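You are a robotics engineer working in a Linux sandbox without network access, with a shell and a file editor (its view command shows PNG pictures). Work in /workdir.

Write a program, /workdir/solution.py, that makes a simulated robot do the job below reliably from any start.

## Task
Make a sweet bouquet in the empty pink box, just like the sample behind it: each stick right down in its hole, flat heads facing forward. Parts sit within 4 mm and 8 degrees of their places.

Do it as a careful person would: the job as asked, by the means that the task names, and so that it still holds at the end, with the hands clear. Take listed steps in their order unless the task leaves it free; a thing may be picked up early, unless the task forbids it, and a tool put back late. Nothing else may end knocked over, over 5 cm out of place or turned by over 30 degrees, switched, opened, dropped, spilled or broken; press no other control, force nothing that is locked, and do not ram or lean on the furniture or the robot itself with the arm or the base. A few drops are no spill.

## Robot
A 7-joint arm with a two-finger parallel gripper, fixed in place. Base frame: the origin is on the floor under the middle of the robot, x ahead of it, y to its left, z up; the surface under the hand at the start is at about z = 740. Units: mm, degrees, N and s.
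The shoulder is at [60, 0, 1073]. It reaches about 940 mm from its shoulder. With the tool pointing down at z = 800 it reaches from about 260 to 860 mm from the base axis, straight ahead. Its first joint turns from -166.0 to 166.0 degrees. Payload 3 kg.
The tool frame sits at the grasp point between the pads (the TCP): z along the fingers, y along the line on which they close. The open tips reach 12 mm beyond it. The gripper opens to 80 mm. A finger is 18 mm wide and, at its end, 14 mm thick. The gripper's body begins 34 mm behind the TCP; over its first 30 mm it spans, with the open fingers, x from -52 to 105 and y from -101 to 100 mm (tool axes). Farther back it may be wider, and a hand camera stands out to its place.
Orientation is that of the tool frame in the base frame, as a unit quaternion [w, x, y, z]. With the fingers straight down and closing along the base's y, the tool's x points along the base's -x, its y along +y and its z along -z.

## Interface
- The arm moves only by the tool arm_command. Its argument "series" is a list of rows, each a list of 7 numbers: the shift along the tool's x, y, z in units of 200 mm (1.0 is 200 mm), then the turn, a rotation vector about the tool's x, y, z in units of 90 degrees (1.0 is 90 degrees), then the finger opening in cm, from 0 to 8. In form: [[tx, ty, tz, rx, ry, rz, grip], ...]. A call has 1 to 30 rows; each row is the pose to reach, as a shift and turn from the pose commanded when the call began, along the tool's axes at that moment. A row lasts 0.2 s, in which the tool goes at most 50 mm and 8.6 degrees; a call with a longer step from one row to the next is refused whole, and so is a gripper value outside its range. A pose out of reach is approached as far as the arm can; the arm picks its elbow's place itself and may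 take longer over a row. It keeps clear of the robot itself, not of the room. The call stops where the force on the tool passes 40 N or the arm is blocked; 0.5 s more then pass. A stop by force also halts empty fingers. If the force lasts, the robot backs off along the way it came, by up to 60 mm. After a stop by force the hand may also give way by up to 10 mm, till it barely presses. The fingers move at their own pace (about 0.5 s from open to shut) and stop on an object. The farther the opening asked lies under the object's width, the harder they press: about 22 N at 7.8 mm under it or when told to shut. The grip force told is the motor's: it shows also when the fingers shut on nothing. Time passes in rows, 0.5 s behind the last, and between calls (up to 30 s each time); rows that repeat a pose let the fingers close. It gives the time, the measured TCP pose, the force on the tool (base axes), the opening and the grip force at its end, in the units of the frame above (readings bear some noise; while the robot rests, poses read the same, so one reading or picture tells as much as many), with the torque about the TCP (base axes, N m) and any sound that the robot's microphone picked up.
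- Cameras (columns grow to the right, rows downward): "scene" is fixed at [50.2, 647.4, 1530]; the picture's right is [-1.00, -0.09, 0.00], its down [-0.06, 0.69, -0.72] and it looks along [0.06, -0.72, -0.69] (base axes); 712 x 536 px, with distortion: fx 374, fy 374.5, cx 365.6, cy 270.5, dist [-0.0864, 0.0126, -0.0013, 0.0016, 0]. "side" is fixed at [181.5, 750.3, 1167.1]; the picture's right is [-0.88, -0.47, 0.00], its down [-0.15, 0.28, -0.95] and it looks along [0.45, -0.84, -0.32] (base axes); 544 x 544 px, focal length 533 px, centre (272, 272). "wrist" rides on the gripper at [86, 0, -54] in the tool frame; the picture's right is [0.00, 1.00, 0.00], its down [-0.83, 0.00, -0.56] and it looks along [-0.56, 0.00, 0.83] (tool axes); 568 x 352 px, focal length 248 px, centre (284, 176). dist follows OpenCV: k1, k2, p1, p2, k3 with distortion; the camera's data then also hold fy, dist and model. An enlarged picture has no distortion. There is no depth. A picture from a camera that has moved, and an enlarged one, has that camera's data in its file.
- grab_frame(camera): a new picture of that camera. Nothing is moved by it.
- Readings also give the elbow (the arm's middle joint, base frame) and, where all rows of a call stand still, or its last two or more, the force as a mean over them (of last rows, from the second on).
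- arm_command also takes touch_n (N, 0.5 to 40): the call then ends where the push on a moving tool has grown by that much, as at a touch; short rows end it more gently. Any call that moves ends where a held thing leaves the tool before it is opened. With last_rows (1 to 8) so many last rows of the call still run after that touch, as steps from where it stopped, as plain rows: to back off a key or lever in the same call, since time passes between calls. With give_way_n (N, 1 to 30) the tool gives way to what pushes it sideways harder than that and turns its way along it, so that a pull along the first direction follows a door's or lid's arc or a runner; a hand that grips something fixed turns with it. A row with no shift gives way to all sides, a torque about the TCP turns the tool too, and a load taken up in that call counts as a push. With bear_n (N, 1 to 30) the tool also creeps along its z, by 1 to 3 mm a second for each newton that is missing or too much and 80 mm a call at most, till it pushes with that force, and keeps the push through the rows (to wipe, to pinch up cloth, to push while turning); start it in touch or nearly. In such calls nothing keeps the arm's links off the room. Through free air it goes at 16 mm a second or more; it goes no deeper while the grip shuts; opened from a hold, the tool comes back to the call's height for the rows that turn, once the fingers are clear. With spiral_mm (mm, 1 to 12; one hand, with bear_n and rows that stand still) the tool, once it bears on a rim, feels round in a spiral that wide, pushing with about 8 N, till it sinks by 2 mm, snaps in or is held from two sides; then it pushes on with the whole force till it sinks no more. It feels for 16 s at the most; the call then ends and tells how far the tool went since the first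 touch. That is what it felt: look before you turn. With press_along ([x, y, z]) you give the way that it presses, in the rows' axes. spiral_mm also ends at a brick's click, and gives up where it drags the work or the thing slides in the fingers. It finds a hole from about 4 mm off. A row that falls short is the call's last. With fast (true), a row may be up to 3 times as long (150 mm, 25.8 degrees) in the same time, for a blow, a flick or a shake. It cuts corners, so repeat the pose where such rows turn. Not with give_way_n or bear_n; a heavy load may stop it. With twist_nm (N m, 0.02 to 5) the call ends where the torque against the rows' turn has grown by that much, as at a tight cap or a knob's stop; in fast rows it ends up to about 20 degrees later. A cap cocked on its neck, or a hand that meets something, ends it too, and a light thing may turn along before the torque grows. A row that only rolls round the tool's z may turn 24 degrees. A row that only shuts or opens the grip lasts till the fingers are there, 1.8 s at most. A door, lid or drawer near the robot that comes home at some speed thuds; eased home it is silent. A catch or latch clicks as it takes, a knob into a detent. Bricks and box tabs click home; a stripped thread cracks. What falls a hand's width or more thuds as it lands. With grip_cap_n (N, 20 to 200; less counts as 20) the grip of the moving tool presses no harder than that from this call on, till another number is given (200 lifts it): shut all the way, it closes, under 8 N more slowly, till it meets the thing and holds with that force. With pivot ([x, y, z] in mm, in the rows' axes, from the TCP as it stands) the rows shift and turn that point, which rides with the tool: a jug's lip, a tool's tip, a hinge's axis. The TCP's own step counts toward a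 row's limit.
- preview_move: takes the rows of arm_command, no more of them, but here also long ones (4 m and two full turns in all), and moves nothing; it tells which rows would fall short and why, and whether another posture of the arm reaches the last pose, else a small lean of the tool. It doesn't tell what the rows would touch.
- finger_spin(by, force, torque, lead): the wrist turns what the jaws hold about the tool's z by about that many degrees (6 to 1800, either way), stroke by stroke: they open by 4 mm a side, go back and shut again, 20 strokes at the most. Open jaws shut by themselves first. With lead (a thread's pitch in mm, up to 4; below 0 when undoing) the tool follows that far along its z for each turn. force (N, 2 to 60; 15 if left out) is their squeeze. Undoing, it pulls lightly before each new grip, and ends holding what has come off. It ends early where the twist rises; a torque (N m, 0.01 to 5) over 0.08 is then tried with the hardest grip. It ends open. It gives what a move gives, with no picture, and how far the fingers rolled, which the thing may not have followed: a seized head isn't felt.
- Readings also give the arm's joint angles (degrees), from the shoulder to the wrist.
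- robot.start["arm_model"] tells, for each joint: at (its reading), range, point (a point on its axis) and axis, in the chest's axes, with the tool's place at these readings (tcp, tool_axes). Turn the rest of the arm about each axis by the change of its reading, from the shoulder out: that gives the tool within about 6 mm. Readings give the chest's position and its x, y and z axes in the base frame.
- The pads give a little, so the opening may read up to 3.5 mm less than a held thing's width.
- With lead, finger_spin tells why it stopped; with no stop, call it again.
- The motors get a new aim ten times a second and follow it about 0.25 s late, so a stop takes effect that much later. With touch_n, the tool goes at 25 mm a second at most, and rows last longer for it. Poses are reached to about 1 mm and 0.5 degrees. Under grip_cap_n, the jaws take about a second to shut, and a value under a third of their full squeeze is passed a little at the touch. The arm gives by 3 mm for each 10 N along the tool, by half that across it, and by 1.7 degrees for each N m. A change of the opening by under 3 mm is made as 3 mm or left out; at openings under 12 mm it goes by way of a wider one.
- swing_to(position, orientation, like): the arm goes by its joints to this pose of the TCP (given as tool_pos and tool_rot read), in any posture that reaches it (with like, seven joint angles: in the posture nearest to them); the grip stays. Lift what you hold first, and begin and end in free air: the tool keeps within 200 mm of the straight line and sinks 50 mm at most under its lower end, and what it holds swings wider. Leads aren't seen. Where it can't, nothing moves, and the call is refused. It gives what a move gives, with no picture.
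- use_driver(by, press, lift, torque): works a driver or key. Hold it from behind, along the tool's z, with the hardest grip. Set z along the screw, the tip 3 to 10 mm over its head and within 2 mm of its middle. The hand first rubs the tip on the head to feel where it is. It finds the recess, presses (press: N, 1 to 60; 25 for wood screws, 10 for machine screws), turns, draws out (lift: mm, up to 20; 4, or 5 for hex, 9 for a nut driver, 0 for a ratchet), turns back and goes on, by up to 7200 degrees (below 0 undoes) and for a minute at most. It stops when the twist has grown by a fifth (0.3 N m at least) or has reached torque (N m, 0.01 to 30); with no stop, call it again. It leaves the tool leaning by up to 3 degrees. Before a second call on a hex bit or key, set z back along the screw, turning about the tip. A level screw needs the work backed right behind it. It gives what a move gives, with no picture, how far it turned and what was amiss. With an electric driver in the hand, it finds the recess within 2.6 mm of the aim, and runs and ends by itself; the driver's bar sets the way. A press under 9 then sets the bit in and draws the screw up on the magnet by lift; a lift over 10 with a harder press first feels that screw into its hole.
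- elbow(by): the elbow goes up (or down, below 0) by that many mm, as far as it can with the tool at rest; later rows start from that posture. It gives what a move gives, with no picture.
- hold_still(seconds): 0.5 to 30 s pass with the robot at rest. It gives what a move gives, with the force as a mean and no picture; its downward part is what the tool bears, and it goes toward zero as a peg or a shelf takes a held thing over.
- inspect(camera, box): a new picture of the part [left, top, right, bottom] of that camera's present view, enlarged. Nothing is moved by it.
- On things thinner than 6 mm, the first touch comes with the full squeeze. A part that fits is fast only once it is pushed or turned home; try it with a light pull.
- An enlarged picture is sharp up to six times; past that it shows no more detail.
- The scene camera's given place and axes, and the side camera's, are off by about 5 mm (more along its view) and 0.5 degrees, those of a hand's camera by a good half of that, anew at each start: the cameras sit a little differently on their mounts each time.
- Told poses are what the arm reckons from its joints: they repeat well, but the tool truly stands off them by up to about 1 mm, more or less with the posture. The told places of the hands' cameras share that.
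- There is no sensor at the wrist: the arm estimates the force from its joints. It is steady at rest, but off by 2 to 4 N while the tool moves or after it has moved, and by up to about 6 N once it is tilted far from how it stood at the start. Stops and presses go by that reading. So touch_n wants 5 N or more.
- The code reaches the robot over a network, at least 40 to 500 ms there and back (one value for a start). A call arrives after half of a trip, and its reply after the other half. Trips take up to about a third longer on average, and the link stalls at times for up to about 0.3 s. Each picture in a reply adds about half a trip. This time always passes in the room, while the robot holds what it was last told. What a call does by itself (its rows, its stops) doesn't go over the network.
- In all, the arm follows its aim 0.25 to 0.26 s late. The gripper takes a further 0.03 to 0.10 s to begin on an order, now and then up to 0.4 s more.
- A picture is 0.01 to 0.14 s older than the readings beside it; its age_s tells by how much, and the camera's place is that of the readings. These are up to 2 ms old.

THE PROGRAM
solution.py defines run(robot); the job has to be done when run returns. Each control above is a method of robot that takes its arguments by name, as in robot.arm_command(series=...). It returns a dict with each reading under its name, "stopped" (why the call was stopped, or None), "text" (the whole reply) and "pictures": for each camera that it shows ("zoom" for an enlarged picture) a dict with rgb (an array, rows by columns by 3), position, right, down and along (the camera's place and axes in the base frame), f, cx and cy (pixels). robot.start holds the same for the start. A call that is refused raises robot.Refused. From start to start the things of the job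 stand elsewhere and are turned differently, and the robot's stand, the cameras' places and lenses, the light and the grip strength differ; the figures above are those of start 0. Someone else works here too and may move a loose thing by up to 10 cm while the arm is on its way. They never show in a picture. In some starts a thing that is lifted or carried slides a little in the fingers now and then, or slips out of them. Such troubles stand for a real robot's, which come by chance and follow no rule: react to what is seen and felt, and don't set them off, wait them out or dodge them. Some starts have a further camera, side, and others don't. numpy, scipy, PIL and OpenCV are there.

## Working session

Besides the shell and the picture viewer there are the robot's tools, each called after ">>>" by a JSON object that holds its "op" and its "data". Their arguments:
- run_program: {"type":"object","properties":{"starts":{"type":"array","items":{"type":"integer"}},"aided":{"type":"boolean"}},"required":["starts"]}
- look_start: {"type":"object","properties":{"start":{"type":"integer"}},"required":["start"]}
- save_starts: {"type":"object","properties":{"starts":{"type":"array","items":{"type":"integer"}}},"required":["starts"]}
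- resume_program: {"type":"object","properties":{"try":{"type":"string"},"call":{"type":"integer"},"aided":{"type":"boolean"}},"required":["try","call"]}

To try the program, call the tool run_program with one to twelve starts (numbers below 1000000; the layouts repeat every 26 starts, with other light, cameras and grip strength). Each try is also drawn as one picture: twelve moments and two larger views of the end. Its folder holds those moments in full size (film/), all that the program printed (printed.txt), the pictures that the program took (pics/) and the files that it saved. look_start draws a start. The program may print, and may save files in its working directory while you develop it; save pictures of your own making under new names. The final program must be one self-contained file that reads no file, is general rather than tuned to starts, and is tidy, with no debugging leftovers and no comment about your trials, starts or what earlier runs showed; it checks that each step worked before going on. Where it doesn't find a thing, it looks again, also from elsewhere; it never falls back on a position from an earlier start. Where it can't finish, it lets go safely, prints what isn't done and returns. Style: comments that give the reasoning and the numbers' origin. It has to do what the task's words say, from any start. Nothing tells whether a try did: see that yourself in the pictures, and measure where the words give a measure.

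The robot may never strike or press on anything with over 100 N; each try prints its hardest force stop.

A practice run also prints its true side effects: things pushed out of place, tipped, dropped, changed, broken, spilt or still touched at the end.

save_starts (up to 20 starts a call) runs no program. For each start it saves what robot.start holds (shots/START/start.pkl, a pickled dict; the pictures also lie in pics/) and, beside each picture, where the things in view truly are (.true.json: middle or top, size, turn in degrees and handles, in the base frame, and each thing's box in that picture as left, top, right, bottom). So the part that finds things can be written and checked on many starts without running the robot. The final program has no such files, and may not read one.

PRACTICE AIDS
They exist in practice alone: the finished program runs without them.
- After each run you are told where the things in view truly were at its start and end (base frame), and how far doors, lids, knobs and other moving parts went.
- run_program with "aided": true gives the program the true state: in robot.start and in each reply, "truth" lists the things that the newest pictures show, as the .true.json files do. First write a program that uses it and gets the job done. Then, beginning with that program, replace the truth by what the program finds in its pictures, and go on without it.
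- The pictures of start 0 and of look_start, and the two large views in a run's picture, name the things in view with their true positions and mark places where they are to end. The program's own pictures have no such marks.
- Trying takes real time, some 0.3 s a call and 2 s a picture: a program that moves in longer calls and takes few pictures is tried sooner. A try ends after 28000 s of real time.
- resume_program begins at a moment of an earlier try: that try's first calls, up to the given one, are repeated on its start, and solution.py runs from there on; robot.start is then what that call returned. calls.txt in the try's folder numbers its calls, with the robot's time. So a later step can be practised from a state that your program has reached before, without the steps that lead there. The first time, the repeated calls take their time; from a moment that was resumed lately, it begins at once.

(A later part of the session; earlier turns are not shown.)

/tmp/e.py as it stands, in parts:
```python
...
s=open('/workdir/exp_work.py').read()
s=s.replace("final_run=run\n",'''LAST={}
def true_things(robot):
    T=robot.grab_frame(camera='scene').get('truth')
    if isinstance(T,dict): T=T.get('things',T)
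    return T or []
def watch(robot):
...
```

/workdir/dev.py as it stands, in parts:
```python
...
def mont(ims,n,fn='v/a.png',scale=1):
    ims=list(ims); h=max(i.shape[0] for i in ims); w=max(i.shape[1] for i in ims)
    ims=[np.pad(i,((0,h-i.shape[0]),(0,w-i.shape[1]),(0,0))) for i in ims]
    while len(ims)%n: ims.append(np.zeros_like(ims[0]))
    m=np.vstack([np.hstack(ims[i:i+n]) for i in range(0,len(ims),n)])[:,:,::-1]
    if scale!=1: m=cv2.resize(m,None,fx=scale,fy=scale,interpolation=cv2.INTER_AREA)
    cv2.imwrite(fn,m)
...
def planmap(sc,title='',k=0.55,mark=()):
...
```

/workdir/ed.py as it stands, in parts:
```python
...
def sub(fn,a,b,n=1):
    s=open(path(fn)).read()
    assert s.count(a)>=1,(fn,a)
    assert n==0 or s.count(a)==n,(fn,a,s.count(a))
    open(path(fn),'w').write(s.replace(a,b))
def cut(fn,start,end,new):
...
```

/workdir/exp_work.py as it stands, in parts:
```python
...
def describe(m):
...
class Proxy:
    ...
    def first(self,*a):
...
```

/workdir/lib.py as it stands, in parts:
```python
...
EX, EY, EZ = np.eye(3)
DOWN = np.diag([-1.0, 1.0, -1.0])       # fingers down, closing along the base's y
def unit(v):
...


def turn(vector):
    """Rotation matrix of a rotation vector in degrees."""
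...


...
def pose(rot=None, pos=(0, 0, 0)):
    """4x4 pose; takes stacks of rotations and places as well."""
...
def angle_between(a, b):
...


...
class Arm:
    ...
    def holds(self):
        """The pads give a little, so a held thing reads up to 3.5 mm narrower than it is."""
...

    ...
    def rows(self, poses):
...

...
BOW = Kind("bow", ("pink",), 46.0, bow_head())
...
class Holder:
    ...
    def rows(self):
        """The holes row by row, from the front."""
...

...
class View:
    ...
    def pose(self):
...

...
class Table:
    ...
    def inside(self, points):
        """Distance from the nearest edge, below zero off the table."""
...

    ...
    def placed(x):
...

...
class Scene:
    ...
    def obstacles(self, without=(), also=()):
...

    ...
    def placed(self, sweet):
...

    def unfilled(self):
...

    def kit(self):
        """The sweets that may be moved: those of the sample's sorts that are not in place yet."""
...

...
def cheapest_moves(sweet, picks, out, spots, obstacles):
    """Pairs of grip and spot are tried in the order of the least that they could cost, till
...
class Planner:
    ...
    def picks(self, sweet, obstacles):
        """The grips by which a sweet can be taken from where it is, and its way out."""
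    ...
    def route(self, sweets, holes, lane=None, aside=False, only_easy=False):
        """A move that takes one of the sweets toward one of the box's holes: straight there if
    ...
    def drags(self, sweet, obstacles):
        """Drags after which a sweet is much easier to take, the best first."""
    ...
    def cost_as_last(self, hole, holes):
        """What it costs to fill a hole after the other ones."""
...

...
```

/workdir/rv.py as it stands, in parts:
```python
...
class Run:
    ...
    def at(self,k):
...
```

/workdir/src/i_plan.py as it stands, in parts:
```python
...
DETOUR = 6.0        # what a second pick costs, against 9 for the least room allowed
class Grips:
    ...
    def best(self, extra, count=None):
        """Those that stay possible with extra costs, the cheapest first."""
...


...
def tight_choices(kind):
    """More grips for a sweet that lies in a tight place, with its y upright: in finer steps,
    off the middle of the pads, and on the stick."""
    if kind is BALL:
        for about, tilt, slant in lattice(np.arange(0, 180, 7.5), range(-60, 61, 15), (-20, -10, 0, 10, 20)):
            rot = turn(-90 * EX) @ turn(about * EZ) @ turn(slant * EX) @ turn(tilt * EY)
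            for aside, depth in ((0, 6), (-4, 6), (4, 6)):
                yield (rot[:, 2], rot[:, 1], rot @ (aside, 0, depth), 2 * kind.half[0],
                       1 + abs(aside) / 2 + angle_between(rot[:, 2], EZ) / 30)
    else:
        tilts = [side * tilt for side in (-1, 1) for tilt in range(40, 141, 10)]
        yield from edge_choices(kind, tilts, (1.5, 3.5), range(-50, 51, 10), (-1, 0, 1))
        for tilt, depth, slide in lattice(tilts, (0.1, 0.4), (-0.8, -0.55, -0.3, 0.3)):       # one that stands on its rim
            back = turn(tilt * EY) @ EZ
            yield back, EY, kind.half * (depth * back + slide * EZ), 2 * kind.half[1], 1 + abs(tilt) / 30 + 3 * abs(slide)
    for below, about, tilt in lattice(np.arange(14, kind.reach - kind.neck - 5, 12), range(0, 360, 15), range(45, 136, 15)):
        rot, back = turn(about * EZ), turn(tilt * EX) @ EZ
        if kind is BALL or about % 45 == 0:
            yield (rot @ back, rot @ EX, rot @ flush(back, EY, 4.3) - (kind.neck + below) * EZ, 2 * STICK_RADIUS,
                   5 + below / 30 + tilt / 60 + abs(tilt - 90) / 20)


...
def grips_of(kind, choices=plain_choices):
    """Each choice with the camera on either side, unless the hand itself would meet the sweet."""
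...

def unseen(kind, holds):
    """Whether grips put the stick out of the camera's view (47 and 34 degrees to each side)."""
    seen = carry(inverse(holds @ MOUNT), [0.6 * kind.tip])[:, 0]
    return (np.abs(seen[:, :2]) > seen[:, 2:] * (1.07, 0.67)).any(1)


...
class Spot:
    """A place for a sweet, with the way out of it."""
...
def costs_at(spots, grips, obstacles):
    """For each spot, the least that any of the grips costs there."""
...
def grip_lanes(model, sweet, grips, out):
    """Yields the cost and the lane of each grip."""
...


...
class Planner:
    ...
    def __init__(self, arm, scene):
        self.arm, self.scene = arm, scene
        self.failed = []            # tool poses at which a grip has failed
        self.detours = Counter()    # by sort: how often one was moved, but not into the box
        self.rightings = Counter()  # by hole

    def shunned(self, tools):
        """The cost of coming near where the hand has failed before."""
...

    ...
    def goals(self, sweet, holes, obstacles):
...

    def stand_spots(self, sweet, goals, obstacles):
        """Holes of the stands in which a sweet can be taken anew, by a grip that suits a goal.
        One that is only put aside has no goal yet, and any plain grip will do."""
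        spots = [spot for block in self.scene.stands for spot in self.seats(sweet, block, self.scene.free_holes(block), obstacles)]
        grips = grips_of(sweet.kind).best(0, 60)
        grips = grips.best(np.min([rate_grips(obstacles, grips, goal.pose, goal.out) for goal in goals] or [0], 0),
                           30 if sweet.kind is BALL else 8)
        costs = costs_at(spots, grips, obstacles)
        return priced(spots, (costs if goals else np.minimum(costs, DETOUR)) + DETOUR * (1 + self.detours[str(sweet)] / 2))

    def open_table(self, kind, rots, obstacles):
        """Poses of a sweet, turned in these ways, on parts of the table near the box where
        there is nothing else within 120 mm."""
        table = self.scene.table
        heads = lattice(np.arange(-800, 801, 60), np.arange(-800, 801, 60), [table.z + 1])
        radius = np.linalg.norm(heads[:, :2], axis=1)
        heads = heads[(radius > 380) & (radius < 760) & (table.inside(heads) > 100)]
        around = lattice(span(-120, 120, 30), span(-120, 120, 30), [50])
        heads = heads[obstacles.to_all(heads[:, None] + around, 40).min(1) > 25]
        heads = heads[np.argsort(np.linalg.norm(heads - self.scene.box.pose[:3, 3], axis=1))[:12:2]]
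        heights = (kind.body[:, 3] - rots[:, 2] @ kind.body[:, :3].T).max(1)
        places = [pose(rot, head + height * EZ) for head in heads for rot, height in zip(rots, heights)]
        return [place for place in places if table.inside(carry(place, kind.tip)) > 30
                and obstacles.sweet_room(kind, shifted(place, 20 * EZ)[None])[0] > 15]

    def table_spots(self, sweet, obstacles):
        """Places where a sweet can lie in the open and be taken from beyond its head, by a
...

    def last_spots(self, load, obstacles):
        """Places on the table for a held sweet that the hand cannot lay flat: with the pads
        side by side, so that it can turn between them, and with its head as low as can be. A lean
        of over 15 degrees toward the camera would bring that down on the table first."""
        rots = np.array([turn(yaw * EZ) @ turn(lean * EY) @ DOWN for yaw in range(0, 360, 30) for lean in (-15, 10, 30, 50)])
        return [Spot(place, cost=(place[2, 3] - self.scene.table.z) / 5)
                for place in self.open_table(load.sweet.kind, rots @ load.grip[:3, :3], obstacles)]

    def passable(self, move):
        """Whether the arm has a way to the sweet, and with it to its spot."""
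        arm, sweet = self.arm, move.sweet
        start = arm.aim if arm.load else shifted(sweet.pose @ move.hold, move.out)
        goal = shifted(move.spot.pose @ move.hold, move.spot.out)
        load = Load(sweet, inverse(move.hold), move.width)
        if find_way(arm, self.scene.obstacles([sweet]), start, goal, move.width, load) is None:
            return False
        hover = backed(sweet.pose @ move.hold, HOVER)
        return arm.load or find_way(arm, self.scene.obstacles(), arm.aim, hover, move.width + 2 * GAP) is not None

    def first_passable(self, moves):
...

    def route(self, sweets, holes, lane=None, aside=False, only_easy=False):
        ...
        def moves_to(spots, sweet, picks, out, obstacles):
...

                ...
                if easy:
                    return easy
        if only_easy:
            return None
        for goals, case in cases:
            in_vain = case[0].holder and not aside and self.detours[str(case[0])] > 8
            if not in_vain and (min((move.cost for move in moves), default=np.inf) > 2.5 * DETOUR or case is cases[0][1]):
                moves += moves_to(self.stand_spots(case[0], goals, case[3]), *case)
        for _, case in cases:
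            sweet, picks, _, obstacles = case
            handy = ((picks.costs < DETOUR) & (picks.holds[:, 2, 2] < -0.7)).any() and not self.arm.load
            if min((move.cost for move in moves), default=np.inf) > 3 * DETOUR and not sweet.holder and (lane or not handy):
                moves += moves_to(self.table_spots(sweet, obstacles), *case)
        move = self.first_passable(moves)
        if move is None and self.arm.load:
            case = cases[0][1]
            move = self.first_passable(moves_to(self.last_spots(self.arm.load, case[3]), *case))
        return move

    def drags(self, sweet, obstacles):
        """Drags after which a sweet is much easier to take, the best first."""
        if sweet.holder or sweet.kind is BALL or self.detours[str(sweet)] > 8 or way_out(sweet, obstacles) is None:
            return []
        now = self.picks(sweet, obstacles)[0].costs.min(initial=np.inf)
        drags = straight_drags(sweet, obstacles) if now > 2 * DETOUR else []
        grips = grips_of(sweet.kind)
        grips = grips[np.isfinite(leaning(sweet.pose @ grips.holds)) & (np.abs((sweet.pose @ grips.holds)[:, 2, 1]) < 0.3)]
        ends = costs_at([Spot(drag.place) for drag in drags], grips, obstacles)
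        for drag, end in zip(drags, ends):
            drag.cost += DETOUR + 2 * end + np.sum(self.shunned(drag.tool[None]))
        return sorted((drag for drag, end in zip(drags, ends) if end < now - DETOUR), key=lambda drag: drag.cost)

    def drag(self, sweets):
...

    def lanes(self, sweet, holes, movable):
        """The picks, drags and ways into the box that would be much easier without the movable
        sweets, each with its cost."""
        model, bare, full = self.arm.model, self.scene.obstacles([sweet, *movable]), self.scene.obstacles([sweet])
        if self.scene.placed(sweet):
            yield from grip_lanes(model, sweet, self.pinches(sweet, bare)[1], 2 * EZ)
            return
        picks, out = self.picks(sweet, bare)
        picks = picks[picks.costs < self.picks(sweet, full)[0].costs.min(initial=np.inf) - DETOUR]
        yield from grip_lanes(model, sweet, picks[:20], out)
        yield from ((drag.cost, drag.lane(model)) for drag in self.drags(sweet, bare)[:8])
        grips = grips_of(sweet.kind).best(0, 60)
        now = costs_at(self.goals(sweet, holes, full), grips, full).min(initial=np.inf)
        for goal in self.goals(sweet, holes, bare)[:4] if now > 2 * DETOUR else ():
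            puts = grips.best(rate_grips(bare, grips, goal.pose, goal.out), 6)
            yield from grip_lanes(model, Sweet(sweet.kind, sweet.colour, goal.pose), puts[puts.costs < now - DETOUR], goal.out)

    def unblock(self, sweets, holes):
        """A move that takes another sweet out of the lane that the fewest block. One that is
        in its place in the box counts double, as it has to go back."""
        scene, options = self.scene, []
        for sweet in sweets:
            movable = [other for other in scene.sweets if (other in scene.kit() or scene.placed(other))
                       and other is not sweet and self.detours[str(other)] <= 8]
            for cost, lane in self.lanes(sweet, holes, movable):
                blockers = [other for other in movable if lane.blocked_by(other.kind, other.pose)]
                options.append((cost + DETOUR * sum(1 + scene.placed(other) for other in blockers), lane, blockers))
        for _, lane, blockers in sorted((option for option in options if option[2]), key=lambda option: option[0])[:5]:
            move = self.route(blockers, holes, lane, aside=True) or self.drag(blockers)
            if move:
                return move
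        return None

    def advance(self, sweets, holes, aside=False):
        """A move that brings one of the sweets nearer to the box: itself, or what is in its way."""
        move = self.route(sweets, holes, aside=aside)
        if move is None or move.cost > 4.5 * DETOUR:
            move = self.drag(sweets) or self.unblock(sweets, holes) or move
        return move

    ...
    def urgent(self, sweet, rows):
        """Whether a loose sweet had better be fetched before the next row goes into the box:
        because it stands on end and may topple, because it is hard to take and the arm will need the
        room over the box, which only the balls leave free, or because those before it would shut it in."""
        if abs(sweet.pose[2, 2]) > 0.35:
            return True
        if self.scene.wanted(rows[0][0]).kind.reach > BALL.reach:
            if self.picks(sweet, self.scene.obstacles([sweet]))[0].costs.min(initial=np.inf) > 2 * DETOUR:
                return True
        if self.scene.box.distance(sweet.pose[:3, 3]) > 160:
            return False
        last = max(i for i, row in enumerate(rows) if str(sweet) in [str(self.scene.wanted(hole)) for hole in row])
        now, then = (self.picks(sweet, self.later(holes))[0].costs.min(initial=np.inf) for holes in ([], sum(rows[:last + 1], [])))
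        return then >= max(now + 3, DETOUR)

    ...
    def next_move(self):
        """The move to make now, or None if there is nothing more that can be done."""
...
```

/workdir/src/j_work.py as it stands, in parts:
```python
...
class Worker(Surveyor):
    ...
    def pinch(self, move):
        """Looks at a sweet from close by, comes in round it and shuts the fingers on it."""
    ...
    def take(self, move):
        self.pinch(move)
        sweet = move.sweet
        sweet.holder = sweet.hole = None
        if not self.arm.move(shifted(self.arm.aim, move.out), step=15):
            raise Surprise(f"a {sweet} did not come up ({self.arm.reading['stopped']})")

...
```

```bash
cd /workdir && grep -n "^#\|bow" runs/032_start24/log.txt | cut -c1-150 | sed -n 1,70p; sed -n 60,110p dev.py
```

```text
2:#0 call 1 pic 0 plan 6s pink swirl DRAG [-69.  58.] lean 30 cost 129.8
9:#1 call 14 pic 3 plan 6s pink bow DRAG [-15. -26.] lean 10 cost 19.1
17:SURPRISE a pink bow does not lie where it was left
18:SURVEY [239.7 784.2 751.8] pics 6 11 43 s lacking [] ['red ball [586. 143. 754.] q0.72', 'orange toffee [802. 216. 751.] q0.78', 'yellow ball [707.
19:      TRUE moved bow pick [255.0, 765.0, 748.0] yaw 43.0 tilt 90 10
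21:#2 call 40 pic 11 plan 3s green ball stand8->box 3 ball tilt 15 lean 16,17 cost 0.5
32:#3 call 57 pic 15 plan 3s red ball stand6->box 1 ball tilt 15 lean 16,7 cost 0.5
34:SURVEY [289.2 579.4 810.6] pics 16 19 15 s lacking [] ['red ball [589. 141. 754.] q0.72', 'orange toffee [802. 216. 751.] q0.78', 'yellow ball [707
35:#4 call 67 pic 19 plan 3s red ball stand6->box 1 ball tilt 0 lean 0,14 cost 0.0
51:#5 call 86 pic 23 plan 5s pink swirl DRAG [ 120. -208.] lean 0 cost 50.2
53:SURVEY [670.3 501.1 746.2] pics 24 35 88 s lacking [] ['pink swirl [652. 543. 746.] q0.89', 'orange toffee [803. 216. 750.] q0.83', 'orange toffee 
55:#6 call 117 pic 35 plan 3s yellow ball stand8->box 2 ball tilt 15 lean 15,13 cost 0.5
64:#7 call 136 pic 39 plan 6s red ball loose->box 5 ball tilt 75 lean 19,89 cost 12.5
74:#8 call 157 pic 43 plan 8s yellow ball loose->table None ball tilt 90 lean 4,0 cost 18.8
81:#9 call 177 pic 46 plan 5s yellow ball loose->stand 6 ball tilt 75 lean 18,75 cost 14.5
84:SURVEY [-20.4 580.  753.8] pics 47 54 55 s lacking [] ['pink swirl [653. 541. 746.] q0.89', 'orange toffee [803. 216. 750.] q0.83', 'orange toffee 
86:#10 call 196 pic 54 plan 5s yellow ball loose->stand 8 ball tilt 75 lean 6,75 cost 14.3
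90:SURVEY [ 66.2 537.7 822.4] pics 55 60 30 s lacking [] ['pink swirl [653. 541. 746.] q0.89', 'orange toffee [803. 216. 750.] q0.83', 'orange toffee 
92:#11 call 215 pic 60 plan 10s yellow ball loose->stand 8 ball tilt 90 lean 5,90 cost 20.0
101:#12 call 232 pic 64 plan 2s yellow ball stand8->box 4 ball tilt 15 lean 16,21 cost 0.5
115:#13 call 256 pic 71 plan 15s pink bow DRAG [-150.    0.] lean 0 cost 34.0
122:SURPRISE a pink bow does not lie where it was left
124:SURVEY [244.  777.8 748.4] pics 74 96 233 s lacking [] ['pink swirl [652. 542. 746.] q0.89', 'orange toffee [365. 799. 747.] q0.72', 'orange toffe
130:#14 call 324 pic 99 plan 11s pink swirl DRAG [ 120. -208.] lean 10 cost 58.9
136:#15 call 338 pic 102 plan 12s pink swirl stand5->box 7 face tilt 0 lean 2,4 cost 0.0
145:#16 call 358 pic 106 plan 10s blue swirl stand3->box 9 edge tilt 15 lean 14,19 cost 2.5
153:#17 call 375 pic 110 plan 0s blue swirl box9->box 9 face tilt 0 lean 14,12 cost 0.0
159:#18 call 386 pic 111 plan 11s orange toffee stand0->stand 3 face tilt 0 lean 1,0 cost 6.0
166:SURVEY [430.4 462.9 820. ] pics 114 117 18 s lacking [] ['orange toffee [365. 799. 747.] q0.72', 'orange toffee [802. 217. 750.] q0.80', 'pink bow
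167:#19 call 406 pic 117 plan 2s orange toffee loose->stand 0 face tilt 1 lean 2,1 cost 9.0
179:#20 call 422 pic 123 plan 11s gold star stand1->stand 0 face tilt 0 lean 2,0 cost 6.0
187:#21 call 440 pic 127 plan 12s orange toffee stand0->stand 7 face tilt 0 lean 2,0 cost 12.0
195:#22 call 459 pic 131 plan 9s orange toffee DRAG [  60. -104.] lean 30 cost 31.1
203:#23 call 475 pic 134 plan 10s gold star stand6->stand 1 face tilt 0 lean 2,0 cost 9.0
212:#24 call 496 pic 138 plan 11s orange toffee DRAG [  3. -20.] lean 20 cost 27.8
218:#25 call 513 pic 141 plan 10s orange toffee stand7->stand 3 face tilt 0 lean 1,0 cost 21.0
229:#26 call 536 pic 145 plan 8s green ball box3->stand 5 ball tilt 30 lean 29,30 cost 7.0
237:#27 call 555 pic 149 plan 5s pink swirl box7->stand 4 face tilt 0 lean 7,0 cost 15.0
247:#28 call 578 pic 153 plan 4s green ball stand5->box 3 ball tilt 0 lean 1,2 cost 0.0
255:#29 call 598 pic 157 plan 5s blue swirl stand3->box 6 edge tilt 15 lean 14,19 cost 2.0
263:#30 call 615 pic 161 plan 0s blue swirl box6->box 6 face tilt 0 lean 14,12 cost 0.0
268:#31 call 626 pic 162 plan 5s pink swirl stand4->box 7 face tilt 0 lean 1,4 cost 0.0
277:#32 call 644 pic 166 plan 8s green ball box3->stand 8 ball tilt 30 lean 30,30 cost 10.0
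285:#33 call 662 pic 170 plan 4s pink swirl box7->stand 5 face tilt 0 lean 5,0 cost 18.0
294:#34 call 682 pic 174 plan 3s green ball stand8->box 3 ball tilt 0 lean 1,2 cost 0.2
303:#35 call 702 pic 178 plan 6s pink swirl stand5->box 7 face tilt 0 lean 2,4 cost 0.0
309:SURVEY [234.2 677.6 846.3] pics 179 182 24 s lacking [] ['orange toffee [802. 217. 750.] q0.80', 'pink bow [154. 798. 752.] q0.58', 'pink swirl [7
317:#36 call 725 pic 185 plan 5s pink swirl stand5->box 7 face tilt 0 lean 2,4 cost 0.0
326:#37 call 745 pic 189 plan 8s green ball box3->stand 8 ball tilt 45 lean 43,45 cost 13.5
334:#38 call 764 pic 193 plan 4s pink swirl box7->stand 4 face tilt 0 lean 5,0 cost 21.0
344:#39 call 784 pic 197 plan 3s green ball stand8->box 3 ball tilt 0 lean 1,2 cost 0.0
352:#40 call 805 pic 201 plan 5s pink swirl stand4->box 7 face tilt 0 lean 1,4 cost 0.0
360:#41 call 822 pic 205 plan 10s green ball box3->stand 8 ball tilt 45 lean 44,45 cost 16.6
368:#42 call 841 pic 209 plan 4s pink swirl box7->stand 5 face tilt 0 lean 5,0 cost 24.0
376:#43 call 860 pic 213 plan 4s green ball stand8->box 3 ball tilt 0 lean 1,2 cost 0.0
384:#44 call 880 pic 217 plan 5s pink swirl stand5->box 7 face tilt 0 lean 1,4 cost 0.0
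392:#45 call 897 pic 221 plan 9s green ball box3->stand 8 ball tilt 30 lean 31,30 cost 19.0
400:#46 call 915 pic 225 plan 4s pink swirl box7->stand 5 face tilt 0 lean 5,0 cost 27.0
409:#47 call 934 pic 229 plan 3s green ball stand8->box 3 ball tilt 15 lean 15,15 cost 0.5
417:#48 call 952 pic 233 plan 5s pink swirl stand5->box 7 face tilt 0 lean 1,4 cost 0.0
426:Not done: the pink bow for hole 0 is not in its place.
        (sc.pattern if s.holder is sc.sample else sc.sweets).append(s)
    return sc,W
def check(d):
    sc,W=scene_of(d); T=truth(int(d.split('start')[1])%26); out=[]
    for s in sc.sweets:
        t=min([t for t in T if t['name'].startswith(s.kind.name)],key=lambda t:np.linalg.norm(t['centre']-centre(s)),default=None)
        e=np.linalg.norm(t['centre']-centre(s)) if t else 999
        if s.colour!='purple' and (e>3 or not s.holder): out.append(f"{s}{'' if s.holder else '*'} {e:.1f} q{s.quality:.2f}")
    print(d,'z',round(W['z'],1),'; '.join(out))

def planmap(sc,title='',k=0.55,mark=()):
    c=sc.box.pose[:3,3]; A=sc.table.axes; ax=max([s*A[:,i] for i in (0,1) for s in (1,-1)],key=lambda v:v@c); ay=np.cross(EZ,ax)
    H,Wd=int(820*k),int(1100*k); y0=c@ay
    def px(p): p=np.asarray(p,float); return np.stack([Wd/2-(p@ay-y0)*k,(1050-p@ax)*k],-1)
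    u,v=np.meshgrid(np.arange(Wd),np.arange(H)); P=((Wd/2-u)/k+y0)[...,None]*ay+(1050-v/k)[...,None]*ax+sc.table.z*EZ
    im=np.full((H,Wd,3),(200,170,120),np.uint8); im[sc.table.inside(P)<0]=(90,90,90); im[sc.table.pillar_distance(P)<0]=(60,60,60)
    r=np.linalg.norm(P[...,:2],axis=-1); im[np.abs(r-860)<1.2]=(255,255,255)
    for h in sc.holders()[::-1]: cv2.fillConvexPoly(im,cv2.convexHull(px(h.corners()).astype(np.int32)),{'white':(250,240,240),'dark':(80,50,40),'wood':(160,130,90)}[h.shade])
    for q in px(carry(sc.box.pose,sc.box.holes[:,:3,3])): cv2.circle(im,tuple(q.astype(int)),1,(0,0,0),-1)
    for s in sorted(sc.sweets+sc.pattern,key=lambda s:s.pose[2,3]):
        cv2.line(im,tuple(px(s.pose[:3,3]).astype(int)),tuple(px(carry(s.pose,s.kind.tip)).astype(int)),(255,255,255),2)
        for part in s.kind.parts: cv2.fillConvexPoly(im,cv2.convexHull(px(carry(s.pose,part)).astype(np.int32)),PAL[s.colour])
        if s in mark: cv2.circle(im,tuple(px(s.pose[:3,3]).astype(int)),22,(0,0,0),1)
    cv2.putText(im,title,(5,H-8),0,.7,(0,0,0),2); return im
WORLDS=[f'010_start{s}' for s in (0,1,2,3,6,7)]+[f'011_start{s}' for s in (11,12,13,14,18,24)]
WORLDS+=[f'013_start{s}' for s in (4,5,8,9,10,15,16)]+[f'014_start{s}' for s in (17,19,20,21,22,23,25)]
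WORLDS.sort(key=lambda d:int(d.split('start')[1]))
import copyreg
def _kind(n): return next(k for k in KINDS if k.name==n)
copyreg.pickle(Kind,lambda k:(_kind,(k.name,)))
def simstate(n,k): return pickle.load(open(f'/workdir/v/ps/{n}_{k}.pkl','rb'))
```

```bash
cd /workdir && cat > t1.py <<'E'
from rv import *
r=Run('032_start24',False)
ims=[]
for k in (0,13,14,26):
    S=r.at(k); ims.append(planmap(S.scene,f'#{k}',0.7))
mont(ims,2)
E
python3 t1.py; ls runs/032_start24 runs/032_start24/film | head -40
```

```text
runs/032_start24:
calls.txt
film
film.png
log.txt
pics
pics.pkl
printed.txt
solution.py
states.pkl

runs/032_start24/film:
00_0s.png
01_120s.png
02_285s.png
03_642s.png
04_959s.png
05_1258s.png
06_1608s.png
07_1749s.png
08_1942s.png
09_2161s.png
10_2328s.png
11_2443s.png
```

View /workdir/v/a.png

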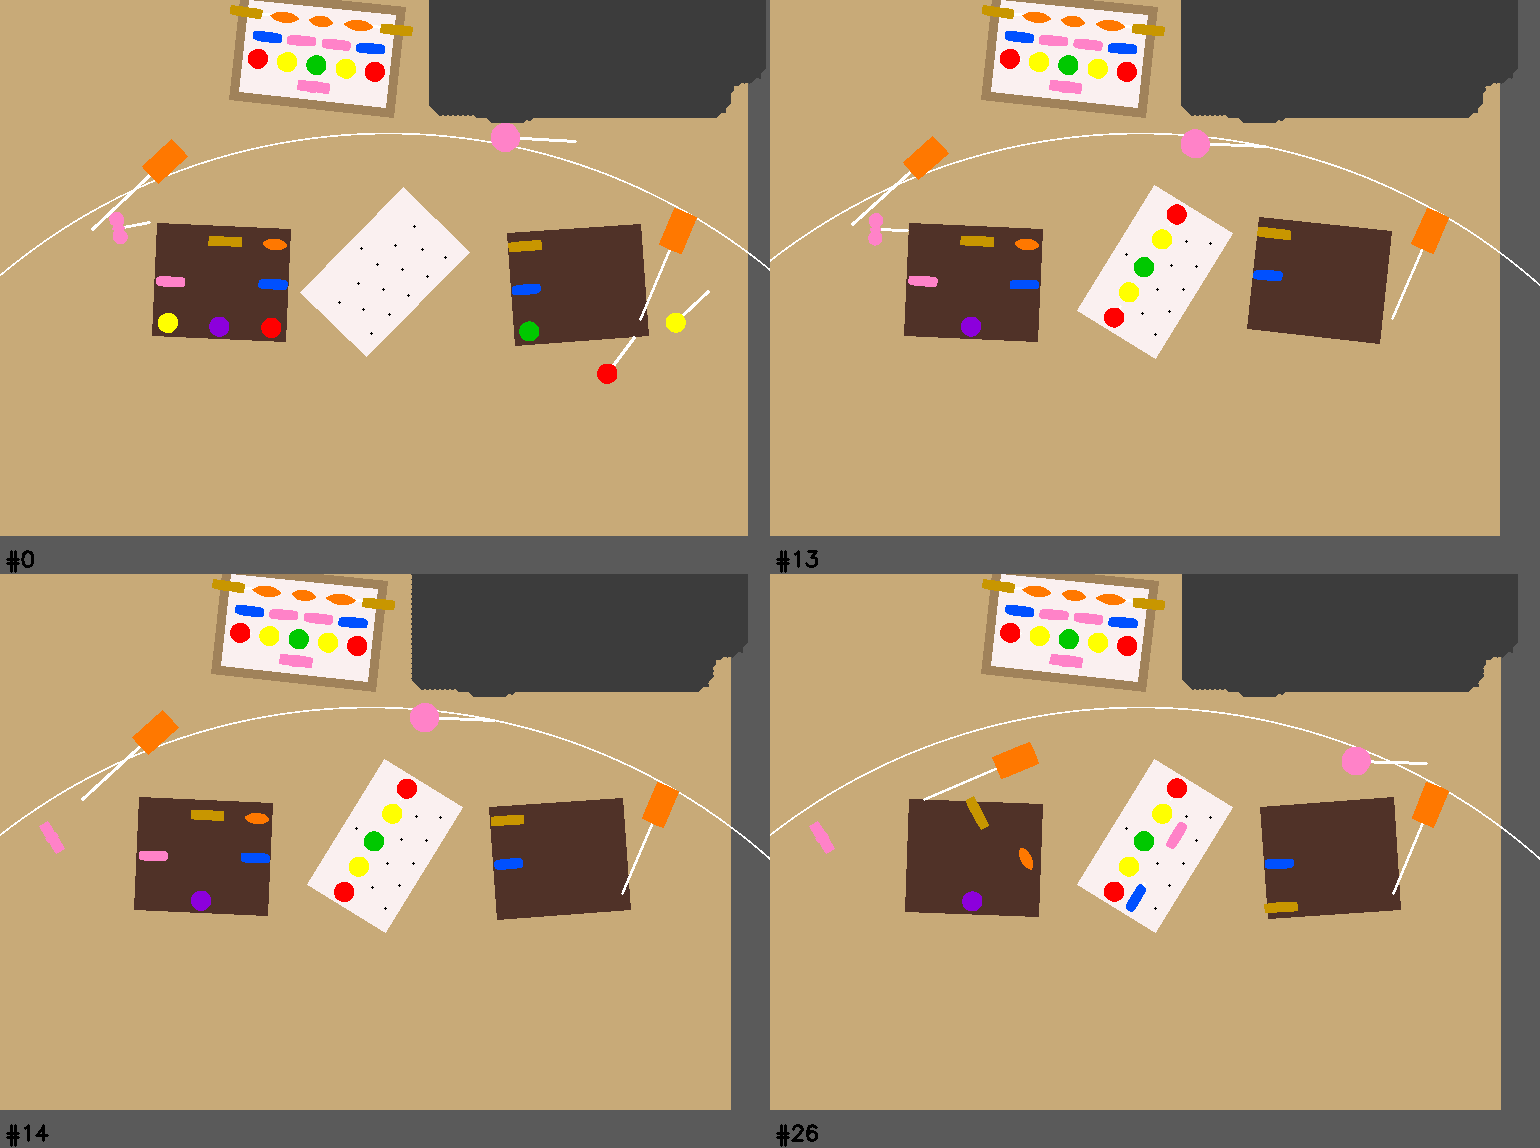

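```bash
cd /workdir && cat > t1.py <<'E'
from rv import *
r=Run('032_start24',False)
for k in (1,13,14):
    S=r.at(k); P=S.planner; sc=S.scene
    b=[s for s in sc.sweets if s.kind is BOW][0]; print('#',k,b.pose.round(2))
    ob=sc.obstacles([b]); t=time.time(); picks,out=P.picks(b,ob); print('out',out,len(picks),round(time.time()-t,1))
    for g in range(min(len(picks),6)):
        h=picks.holds[g]; print('  ',round(picks.costs[g],1),'w',picks.widths[g].round(),'tilt',angle_between(h[:3,2],-EZ).round(),'lean',angle_between((b.pose@h)[:3,2],-EZ).round(),h[:3,3])
    m=P.route([b],[0],aside=True); print('route',m and describe(m))
    print('drags',[describe(d) for d in P.drags(b,ob)[:3]])
E
python3 t1.py
```

```text
# 1 [[ -0.6   0.1  -0.8 239.7]
 [ -0.8  -0.1   0.6 784.2]
 [ -0.1   1.    0.1 751.8]
 [  0.    0.    0.    1. ]]
out [ 0.  0. 52.] 4 0.3
   33.4 w 45.0 tilt 80.0 lean 3.0 [0.  8.9 4. ]
   37.3 w 45.0 tilt 80.0 lean 3.0 [0.  8.9 4. ]
   42.0 w 45.0 tilt 80.0 lean 3.0 [0.  8.9 0. ]
   46.2 w 45.0 tilt 80.0 lean 3.0 [0.  8.9 0. ]
route pink bow loose->table None edge tilt 80 lean 3,10 cost 52.6
drags ['pink bow DRAG [-15. -26.] lean 10 cost 19.1', 'pink bow DRAG [-56. -21.] lean 10 cost 19.6', 'pink bow DRAG [-90.   0.] lean 10 cost 20.1']
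# 13 [[ -0.7  -0.1  -0.7 244. ]
 [ -0.7   0.    0.7 777.8]
 [ -0.    1.   -0.  748.4]
 [  0.    0.    0.    1. ]]
out [ 0.  0. 52.] 0 0.1
route None
drags ['pink bow DRAG [-150.    0.] lean 0 cost 34.0', 'pink bow DRAG [-113.  -41.] lean 0 cost 34.2', 'pink bow DRAG [-15. -13.] lean 0 cost 34.4']
# 14 [[  0.2   1.   -0.  154.8]
 [  1.   -0.2  -0.  797.8]
 [ -0.   -0.   -1.  752.4]
 [  0.    0.    0.    1. ]]
out [ 0.  0. 52.] 3 0.1
   10.3 w 4.0 tilt 120.0 lean 59.0 [ -7.5  -7.5 -35. ]
   10.4 w 4.0 tilt 135.0 lean 44.0 [ -7.5  -7.5 -35. ]
   12.8 w 4.0 tilt 105.0 lean 74.0 [ -6.8  -6.8 -35. ]
route None
drags []
```

```bash
cd /workdir && rm -rf v/src_ctx10 && cp -r src v/src_ctx10 && cat > t1.py <<'E'
from ed import *
f='src/i_plan.py'
sub(f,"range(0, 360, 15), range(45, 136, 15)):","range(0, 360, 15), range(45, 181, 15)):")
sub(f,'''def unseen(kind, holds):''','''def on_end(sweet):
    """Whether a loose sweet's stick slopes by over 20 degrees."""
    return abs(sweet.pose[2, 2]) > 0.35


def unseen(kind, holds):''')
sub(f,'''        if abs(sweet.pose[2, 2]) > 0.35:
            return True''','''        if on_end(sweet):
            return True''')
cut(f,"    def last_spots(","    def passable(",'''    def last_spots(self, sweet, hold, obstacles):
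        """Places on the table for a sweet that the hand cannot lay flat: with the pads side by
        side, so that it can turn between them, and with its head as low and its stick as level as
        can be. A lean of over 15 degrees toward the camera would bring that down on the table first."""
        rots = np.array([turn(yaw * EZ) @ turn(lean * EY) @ DOWN for yaw in range(0, 360, 30) for lean in (-15, 10, 30, 50)])
        extra = DETOUR * (self.detours[str(sweet)] + (0 if on_end(sweet) else 5))
        return [Spot(place, cost=(place[2, 3] - self.scene.table.z) / 5 + DETOUR * abs(place[2, 2]) + extra)
                for place in self.open_table(sweet.kind, rots @ hold[:3, :3].T, obstacles)]

''')
cut(f,"        for _, case in cases:\n            sweet, picks, _, obstacles = case","    def drags(",'''        awkward = [case for _, case in cases if not case[0].holder and (
            lane or self.arm.load or not ((case[1].costs < DETOUR) & (case[1].holds[:, 2, 2] < -0.7)).any())]
        for case in awkward:
            if min((move.cost for move in moves), default=np.inf) > 3 * DETOUR:
                moves += moves_to(self.table_spots(case[0], case[3]), *case)
        return self.first_passable(moves) or self.first_passable(
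            move for sweet, picks, out, obstacles in awkward if self.arm.load or self.detours[str(sweet)] <= 8
            for i, hold in enumerate(picks.holds[:6])
            for move in moves_to(self.last_spots(sweet, hold, obstacles), sweet, picks[[i]], out, obstacles))

''')
sub(f,'''        heads = heads[np.argsort(np.linalg.norm(heads - self.scene.box.pose[:3, 3], axis=1))[:12:2]]
''','''        costs = np.linalg.norm(heads - self.scene.box.pose[:3, 3], axis=1) - 2 * np.minimum(table.inside(heads), 180)
        heads = heads[np.argsort(costs)[:12:2]]
''')
sub(f,'''on parts of the table near the box where
        there is nothing else within 120 mm."""''','''on parts of the table near the box where
        there is nothing else within 120 mm. A ball rolls round its stick's tip, so it is
        best left twice its length from the table's edge."""''')
sub(f,'''            drag.cost += DETOUR + 2 * end + np.sum(self.shunned(drag.tool[None]))
''','''            # a bow is hardly longer than thick, and tips over its head if its stick trails
            tips = sweet.kind is BOW and unit(drag.by) @ sweet.pose[:3, 2] > 0.35
            drag.cost += DETOUR * (1 + 2 * tips) + 2 * end + np.sum(self.shunned(drag.tool[None]))
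''')
sub(f,'''        picks, out = self.picks(sweet, bare)
        picks = picks[picks.costs < self.picks(sweet, full)[0].costs.min(initial=np.inf) - DETOUR]
        yield from grip_lanes(model, sweet, picks[:20], out)
''','''        (picks, out), taking = self.picks(sweet, bare), self.picks(sweet, full)[0].costs.min(initial=np.inf)
        yield from grip_lanes(model, sweet, picks[picks.costs < taking - DETOUR][:20], out)
''')
sub(f,'''        grips = grips_of(sweet.kind).best(0, 60)
        now = costs_at(self.goals(sweet, holes, full), grips, full).min(initial=np.inf)
        for goal in self.goals(sweet, holes, bare)[:4] if now > 2 * DETOUR else ():
''','''        grips = grips_of(sweet.kind).best(0, 150)
        now = costs_at(self.goals(sweet, holes, full), grips, full).min(initial=np.inf)
        for goal in self.goals(sweet, holes, bare)[:4] if now > 2 * DETOUR and np.isfinite(taking) else ():
''')
sub(f,'''        in its place in the box counts double, as it has to go back."""
        scene, options = self.scene, []
        for sweet in sweets:
            movable = [other for other in scene.sweets if (other in scene.kit() or scene.placed(other))
                       and other is not sweet and self.detours[str(other)] <= 8]
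''','''        in its place in the box counts double, as it has to go back, and makes way twice at most."""
        scene, options = self.scene, []
        for sweet in sweets:
            movable = [other for other in scene.sweets if other is not sweet and self.detours[str(other)] <= 8
                       and (other in scene.kit() or scene.placed(other) and self.emptied[other.hole] < 2)]
''')
sub(f,'''        self.rightings = Counter()  # by hole
''','''        self.rightings = Counter()  # by hole: how often its sweet was set right
        self.emptied = Counter()    # by hole: how often its sweet had to make way
''')
sub('src/j_work.py','''        self.pinch(move)
        sweet = move.sweet
        sweet.holder = sweet.hole = None
''','''        self.pinch(move)
        sweet = move.sweet
        self.planner.emptied[sweet.hole] += sweet.holder is self.scene.box
        sweet.holder = sweet.hole = None
''')
E
python3 t1.py; cat > t1.py <<'E'
from rv import *
r=Run('032_start24',False)
for k in (0,1,13,14,26,32):
    S=r.at(k); P=S.planner; sc=S.scene; t=time.time()
    m=P.next_move(); print(k,m and describe(m),round(time.time()-t))
    if m and not isinstance(m,Drag) and not m.spot.holder: print(m.spot.pose.round(2))
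E
python3 t1.py
```

```text
0 pink swirl DRAG [-69.  58.] lean 30 cost 129.8 4
1 pink bow DRAG [-15. -26.] lean 10 cost 19.1 6
13 pink bow DRAG [-150.    0.] lean 0 cost 34.0 13
14 pink swirl DRAG [ 120. -208.] lean 10 cost 58.9 10
26 green ball box3->stand 5 ball tilt 30 lean 29,30 cost 7.0 8
32 green ball box3->stand 8 ball tilt 30 lean 30,30 cost 10.0 8Traceback (most recent call last):
  File "/workdir/t1.py", line 3, in <module>
    sub(f,"range(0, 360, 15), range(45, 136, 15)):","range(0, 360, 15), range(45, 181, 15)):")
    ~~~^^^^^^^^^^^^^^^^^^^^^^^^^^^^^^^^^^^^^^^^^^^^^^^^^^^^^^^^^^^^^^^^^^^^^^^^^^^^^^^^^^^^^^^
  File "/workdir/ed.py", line 3, in sub
    s=open(path(fn)).read()
      ~~~~^^^^^^^^^^
FileNotFoundError: [Errno 2] No such file or directory: '/workdir/src/src/i_plan.py'
```

```bash
cd /workdir && cat ed.py && cat > e1.py <<'E'
from ed import *
f='i_plan.py'
sub(f,"range(0, 360, 15), range(45, 136, 15)):","range(0, 360, 15), range(45, 181, 15)):")
sub(f,'''def unseen(kind, holds):''','''def on_end(sweet):
    """Whether a loose sweet's stick slopes by over 20 degrees."""
    return abs(sweet.pose[2, 2]) > 0.35


def unseen(kind, holds):''')
sub(f,'''        if abs(sweet.pose[2, 2]) > 0.35:
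            return True''','''        if on_end(sweet):
            return True''')
cut(f,"    def last_spots(","    def passable(",'''    def last_spots(self, sweet, hold, obstacles):
        """Places on the table for a sweet that the hand cannot lay flat: with the pads side by
        side, so that it can turn between them, and with its head as low and its stick as level as
        can be. A lean of over 15 degrees toward the camera would bring that down on the table first."""
        rots = np.array([turn(yaw * EZ) @ turn(lean * EY) @ DOWN for yaw in range(0, 360, 30) for lean in (-15, 10, 30, 50)])
        extra = DETOUR * (self.detours[str(sweet)] + (0 if on_end(sweet) else 5))
        return [Spot(place, cost=(place[2, 3] - self.scene.table.z) / 5 + DETOUR * abs(place[2, 2]) + extra)
                for place in self.open_table(sweet.kind, rots @ hold[:3, :3].T, obstacles)]

''')
cut(f,"        for _, case in cases:\n            sweet, picks, _, obstacles = case","    def drags(",'''        awkward = [case for _, case in cases if not case[0].holder and (
            lane or self.arm.load or not ((case[1].costs < DETOUR) & (case[1].holds[:, 2, 2] < -0.7)).any())]
        for case in awkward:
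            if min((move.cost for move in moves), default=np.inf) > 3 * DETOUR:
                moves += moves_to(self.table_spots(case[0], case[3]), *case)
        return self.first_passable(moves) or self.first_passable(
            move for sweet, picks, out, obstacles in awkward if self.arm.load or self.detours[str(sweet)] <= 8
            for i, hold in enumerate(picks.holds[:6])
            for move in moves_to(self.last_spots(sweet, hold, obstacles), sweet, picks[[i]], out, obstacles))

''')
sub(f,'''        heads = heads[np.argsort(np.linalg.norm(heads - self.scene.box.pose[:3, 3], axis=1))[:12:2]]
''','''        costs = np.linalg.norm(heads - self.scene.box.pose[:3, 3], axis=1) - 2 * np.minimum(table.inside(heads), 180)
        heads = heads[np.argsort(costs)[:12:2]]
''')
sub(f,'''on parts of the table near the box where
        there is nothing else within 120 mm."""''','''on parts of the table near the box where
        there is nothing else within 120 mm. A ball rolls round its stick's tip, so it is
        best left twice its length from the table's edge."""''')
sub(f,'''            drag.cost += DETOUR + 2 * end + np.sum(self.shunned(drag.tool[None]))
''','''            # a bow is hardly longer than thick, and tips over its head if its stick trails
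            tips = sweet.kind is BOW and unit(drag.by) @ sweet.pose[:3, 2] > 0.35
            drag.cost += DETOUR * (1 + 2 * tips) + 2 * end + np.sum(self.shunned(drag.tool[None]))
''')
sub(f,'''        picks, out = self.picks(sweet, bare)
        picks = picks[picks.costs < self.picks(sweet, full)[0].costs.min(initial=np.inf) - DETOUR]
        yield from grip_lanes(model, sweet, picks[:20], out)
''','''        (picks, out), taking = self.picks(sweet, bare), self.picks(sweet, full)[0].costs.min(initial=np.inf)
        yield from grip_lanes(model, sweet, picks[picks.costs < taking - DETOUR][:20], out)
''')
sub(f,'''        grips = grips_of(sweet.kind).best(0, 60)
        now = costs_at(self.goals(sweet, holes, full), grips, full).min(initial=np.inf)
        for goal in self.goals(sweet, holes, bare)[:4] if now > 2 * DETOUR else ():
''','''        grips = grips_of(sweet.kind).best(0, 150)
        now = costs_at(self.goals(sweet, holes, full), grips, full).min(initial=np.inf)
        for goal in self.goals(sweet, holes, bare)[:4] if now > 2 * DETOUR and np.isfinite(taking) else ():
''')
sub(f,'''        in its place in the box counts double, as it has to go back."""
        scene, options = self.scene, []
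        for sweet in sweets:
            movable = [other for other in scene.sweets if (other in scene.kit() or scene.placed(other))
                       and other is not sweet and self.detours[str(other)] <= 8]
''','''        in its place in the box counts double, as it has to go back, and makes way twice at most."""
        scene, options = self.scene, []
        for sweet in sweets:
            movable = [other for other in scene.sweets if other is not sweet and self.detours[str(other)] <= 8
                       and (other in scene.kit() or scene.placed(other) and self.emptied[other.hole] < 2)]
''')
sub(f,'''        self.rightings = Counter()  # by hole
''','''        self.rightings = Counter()  # by hole: how often its sweet was set right
        self.emptied = Counter()    # by hole: how often its sweet had to make way
''')
sub('j_work.py','''        self.pinch(move)
        sweet = move.sweet
        sweet.holder = sweet.hole = None
''','''        self.pinch(move)
        sweet = move.sweet
        self.planner.emptied[sweet.hole] += sweet.holder is self.scene.box
        sweet.holder = sweet.hole = None
''')
E
python3 e1.py && python3 t1.py
```

```text
def path(fn): return '/workdir/src/'+fn+('' if fn.endswith('.py') else '.py')
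def sub(fn,a,b,n=1):
    s=open(path(fn)).read()
    assert s.count(a)>=1,(fn,a)
    assert n==0 or s.count(a)==n,(fn,a,s.count(a))
    open(path(fn),'w').write(s.replace(a,b))
def cut(fn,start,end,new):
    s=open(path(fn)).read(); assert s.count(start)==1,(fn,start,s.count(start)); i=s.index(start); j=s.index(end,i+1) if end else len(s)
    open(path(fn),'w').write(s[:i]+new+s[j:])
0 pink swirl DRAG [-69.  58.] lean 30 cost 129.8 4
1 pink bow DRAG [-15. -26.] lean 10 cost 19.1 6
13 pink bow DRAG [-15. -13.] lean 0 cost 34.4 14
14 pink swirl DRAG [ 120. -208.] lean 10 cost 58.9 10
26 green ball box3->stand 5 ball tilt 30 lean 29,30 cost 7.0 10
32 green ball box3->stand 8 ball tilt 30 lean 30,30 cost 10.0 11
```

```bash
cd /workdir && cat > t1.py <<'E'
from rv import *
r=Run('032_start24',False)
for k in (14,26):
    S=r.at(k); P=S.planner; sc=S.scene
    b=[s for s in sc.sweets if s.kind is BOW][0]; print('#',k,P.rows(),P.cost_as_last(0,sc.unfilled()),dict(P.detours))
    ob=sc.obstacles([b]); t=time.time(); picks,out=P.picks(b,ob); print('out',out,len(picks),round(time.time()-t,1))
    for g in range(min(len(picks),6)):
        h=picks.holds[g]; print('  ',round(picks.costs[g],1),'w',picks.widths[g].round(),'tilt',angle_between(h[:3,2],-EZ).round(),'lean',angle_between((b.pose@h)[:3,2],-EZ).round(),h[:3,3])
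    m=P.route([b],[0],aside=True); print('route',m and describe(m))
    if m: print(m.spot.pose.round(2))
    sp=P.last_spots(b,picks.holds[0],ob); print(len(sp),sorted(round(s.cost,1) for s in sp)[:5])
    print([describe(m) for m in cheapest_moves(b,picks[[0]],out,sp,ob)][:3])
E
python3 t1.py
```

```text
# 14 [[6, 7, 8, 9], [10, 11, 12, 13, 14], [0]] 7.437039849322003 {'pink swirl': 2, 'pink bow': 2, 'green ball': 0, 'red ball': 0, 'yellow ball': 3}
out [ 0.  0. 52.] 16 0.3
   10.3 w 4.0 tilt 120.0 lean 59.0 [ -7.5  -7.5 -35. ]
   10.4 w 4.0 tilt 135.0 lean 44.0 [ -7.5  -7.5 -35. ]
   11.4 w 4.0 tilt 150.0 lean 29.0 [ -6.7  -6.7 -35. ]
   11.4 w 4.0 tilt 150.0 lean 29.0 [ -6.7  -6.7 -35. ]
   11.6 w 4.0 tilt 150.0 lean 29.0 [ -9.5   0.  -35. ]
   11.6 w 4.0 tilt 150.0 lean 29.0 [ -9.5   0.  -35. ]
route pink bow loose->table None stick tilt 120 lean 59,15 cost 28.2
[[  0.2   0.2  -1.  340. ]
 [  0.7  -0.7   0.  220. ]
 [ -0.7  -0.7  -0.3 761.7]
 [  0.    0.    0.    1. ]]
192 [np.float64(17.9), np.float64(17.9), np.float64(17.9), np.float64(17.9), np.float64(17.9)]
['pink bow loose->table None stick tilt 120 lean 59,15 cost 28.2', 'pink bow loose->table None stick tilt 120 lean 59,15 cost 28.2', 'pink bow loose->table None stick tilt 120 lean 59,15 cost 28.2']
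# 26 [[6, 8], [10, 11, 12, 13, 14], [0]] 7.440092724944867 {'pink swirl': 3, 'pink bow': 2, 'green ball': 0, 'red ball': 0, 'yellow ball': 3, 'blue swirl': 0, 'orange toffee': 6, 'gold star': 2}
out [ 0.  0. 52.] 19 0.1
   10.3 w 4.0 tilt 120.0 lean 59.0 [ -7.5  -7.5 -35. ]
   10.4 w 4.0 tilt 135.0 lean 44.0 [ -7.5  -7.5 -35. ]
   10.4 w 4.0 tilt 135.0 lean 45.0 [ -7.5   7.5 -35. ]
   11.4 w 4.0 tilt 150.0 lean 29.0 [ -6.7  -6.7 -35. ]
   11.4 w 4.0 tilt 150.0 lean 29.0 [ -9.5   0.  -35. ]
   11.4 w 4.0 tilt 150.0 lean 29.0 [ -6.7  -6.7 -35. ]
route pink bow loose->table None stick tilt 120 lean 59,15 cost 28.2
[[  0.2   0.2  -1.  340. ]
 [  0.7  -0.7   0.  220. ]
 [ -0.7  -0.7  -0.3 761.7]
 [  0.    0.    0.    1. ]]
192 [np.float64(17.9), np.float64(17.9), np.float64(17.9), np.float64(17.9), np.float64(17.9)]
['pink bow loose->table None stick tilt 120 lean 59,15 cost 28.2', 'pink bow loose->table None stick tilt 120 lean 59,15 cost 28.2', 'pink bow loose->table None stick tilt 120 lean 59,15 cost 28.2']
```

```bash
cd /workdir && cat > e1.py <<'E'
from ed import *
f='i_plan.py'
sub(f,"    def unblock(self, sweets, holes):","    def unblock(self, sweets, holes, aside=False):")
sub(f,"in self.lanes(sweet, holes, movable):","in self.lanes(sweet, [] if aside else holes, movable):")
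sub(f,"self.unblock(sweets, holes) or move","self.unblock(sweets, holes, aside) or move")
E
python3 e1.py; cat > t1.py <<'E'
from rv import *
r=Run('032_start24',False)
for k in (14,15,16,18,26,32):
    S=r.at(k); P=S.planner; sc=S.scene; t=time.time()
    m=P.next_move(); print(k,m and describe(m),round(time.time()-t))
E
python3 t1.py; grep -n "^#26" runs/032_start24/log.txt; ./mk.sh "('032_start24',536)"
```

```text
14 pink swirl DRAG [ 120. -208.] lean 10 cost 58.9 11
15 pink swirl stand5->box 7 face tilt 0 lean 2,4 cost 0.0 15
16 blue swirl stand3->box 9 edge tilt 15 lean 14,19 cost 2.5 12
18 gold star stand1->stand 0 face tilt 0 lean 2,0 cost 6.0 12
26 pink bow loose->table None stick tilt 120 lean 59,15 cost 28.2 5
32 pink bow loose->table None stick tilt 120 lean 59,15 cost 28.2 5
229:#26 call 536 pic 145 plan 8s green ball box3->stand 5 ball tilt 30 lean 29,30 cost 7.0
2795 solution.py
```

>>> {"op": "resume_program", "data": {"try": "032_start24", "call": 536, "aided": true}}

```text
start 24: the program ran to its end; ended at 2495 s after 442 calls; force stops 0; side effects: none; picture: runs/033_start24/film.png
truly, at the start (base frame, mm): bouquet box middle [482.0, 453.0, 762.0], turned -166.0 degrees; ball lollipop middle [193.0, 638.0, 785.0], turned -48.0 degrees; ball lollipop middle [293.0, 529.0, 785.0], turned -48.0 degrees; swirl lollipop middle [238.0, 678.0, 806.0], turned -47.0 degrees; bow pick middle [253.0, 775.0, 748.0], turned 55.0 degrees; swirl lollipop middle [339.0, 571.0, 806.0], turned -48.0 degrees; toffee pick middle [297.0, 806.0, 745.0], turned 88.0 degrees; star pick middle [334.0, 665.0, 828.0], turned -47.0 degrees; toffee pick middle [382.0, 611.0, 831.0], turned -48.0 degrees; ball lollipop middle [550.0, 265.0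, 785.0], turned -41.0 degrees; ball lollipop middle [612.0, 147.0, 753.0], turned -81.0 degrees; ball lollipop middle [732.0, 126.0, 753.0], turned -91.0 degrees; swirl lollipop middle [590.0, 311.0, 806.0], turned -41.0 degrees; swirl lollipop middle [749.0, 456.0, 746.0], turned -137.0 degrees; star pick middle [632.0, 357.0, 828.0], turned -41.0 degrees; toffee pick middle [752.0, 197.0, 763.0], turned -68.0 degrees
truly, at the end (base frame, mm): bouquet box middle [482.0, 453.0, 762.0], turned -166.0 degrees; ball lollipop middle [518.0, 478.0, 793.0], turned -77.0 degrees; ball lollipop middle [555.0, 488.0, 792.0], turned -3.0 degrees; swirl lollipop middle [510.0, 442.0, 815.0], turned 14.0 degrees; bow pick middle [470.0, 500.0, 783.0], turned 14.0 degrees; swirl lollipop middle [420.0, 422.0, 813.0], turned 14.0 degrees; toffee pick middle [490.0, 407.0, 840.0], turned -167.0 degrees; star pick middle [583.0, 430.0, 833.0], turned 14.0 degrees; toffee pick middle [541.0, 419.0, 839.0], turned 14.0 degrees; ball lollipop middle [477.0, 469.0, 794.0], turned -105.0 degrees; ball lollipop middle [402.0, 450.0, 792.0], turned 109.0 degrees; ball lollipop middle [439.0, 460.0, 793.0], turned -95.0 degrees; swirl lollipop middle [552.0, 454.0, 813.0], turned -166.0 degrees; swirl lollipop middle [462.0, 433.0, 815.0], turned -167.0 degrees; star pick middle [403.0, 386.0, 833.0], turned -166.0 degrees; toffee pick middle [446.0, 396.0, 839.0], turned 14.0 degrees
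t 918 MB 379 pics 108 steps 21 surprises 2 unfilled [] TRUE worst [3.1 3.  1. ] [] The bouquet is made: 15 sweets stand as in the sample.
```

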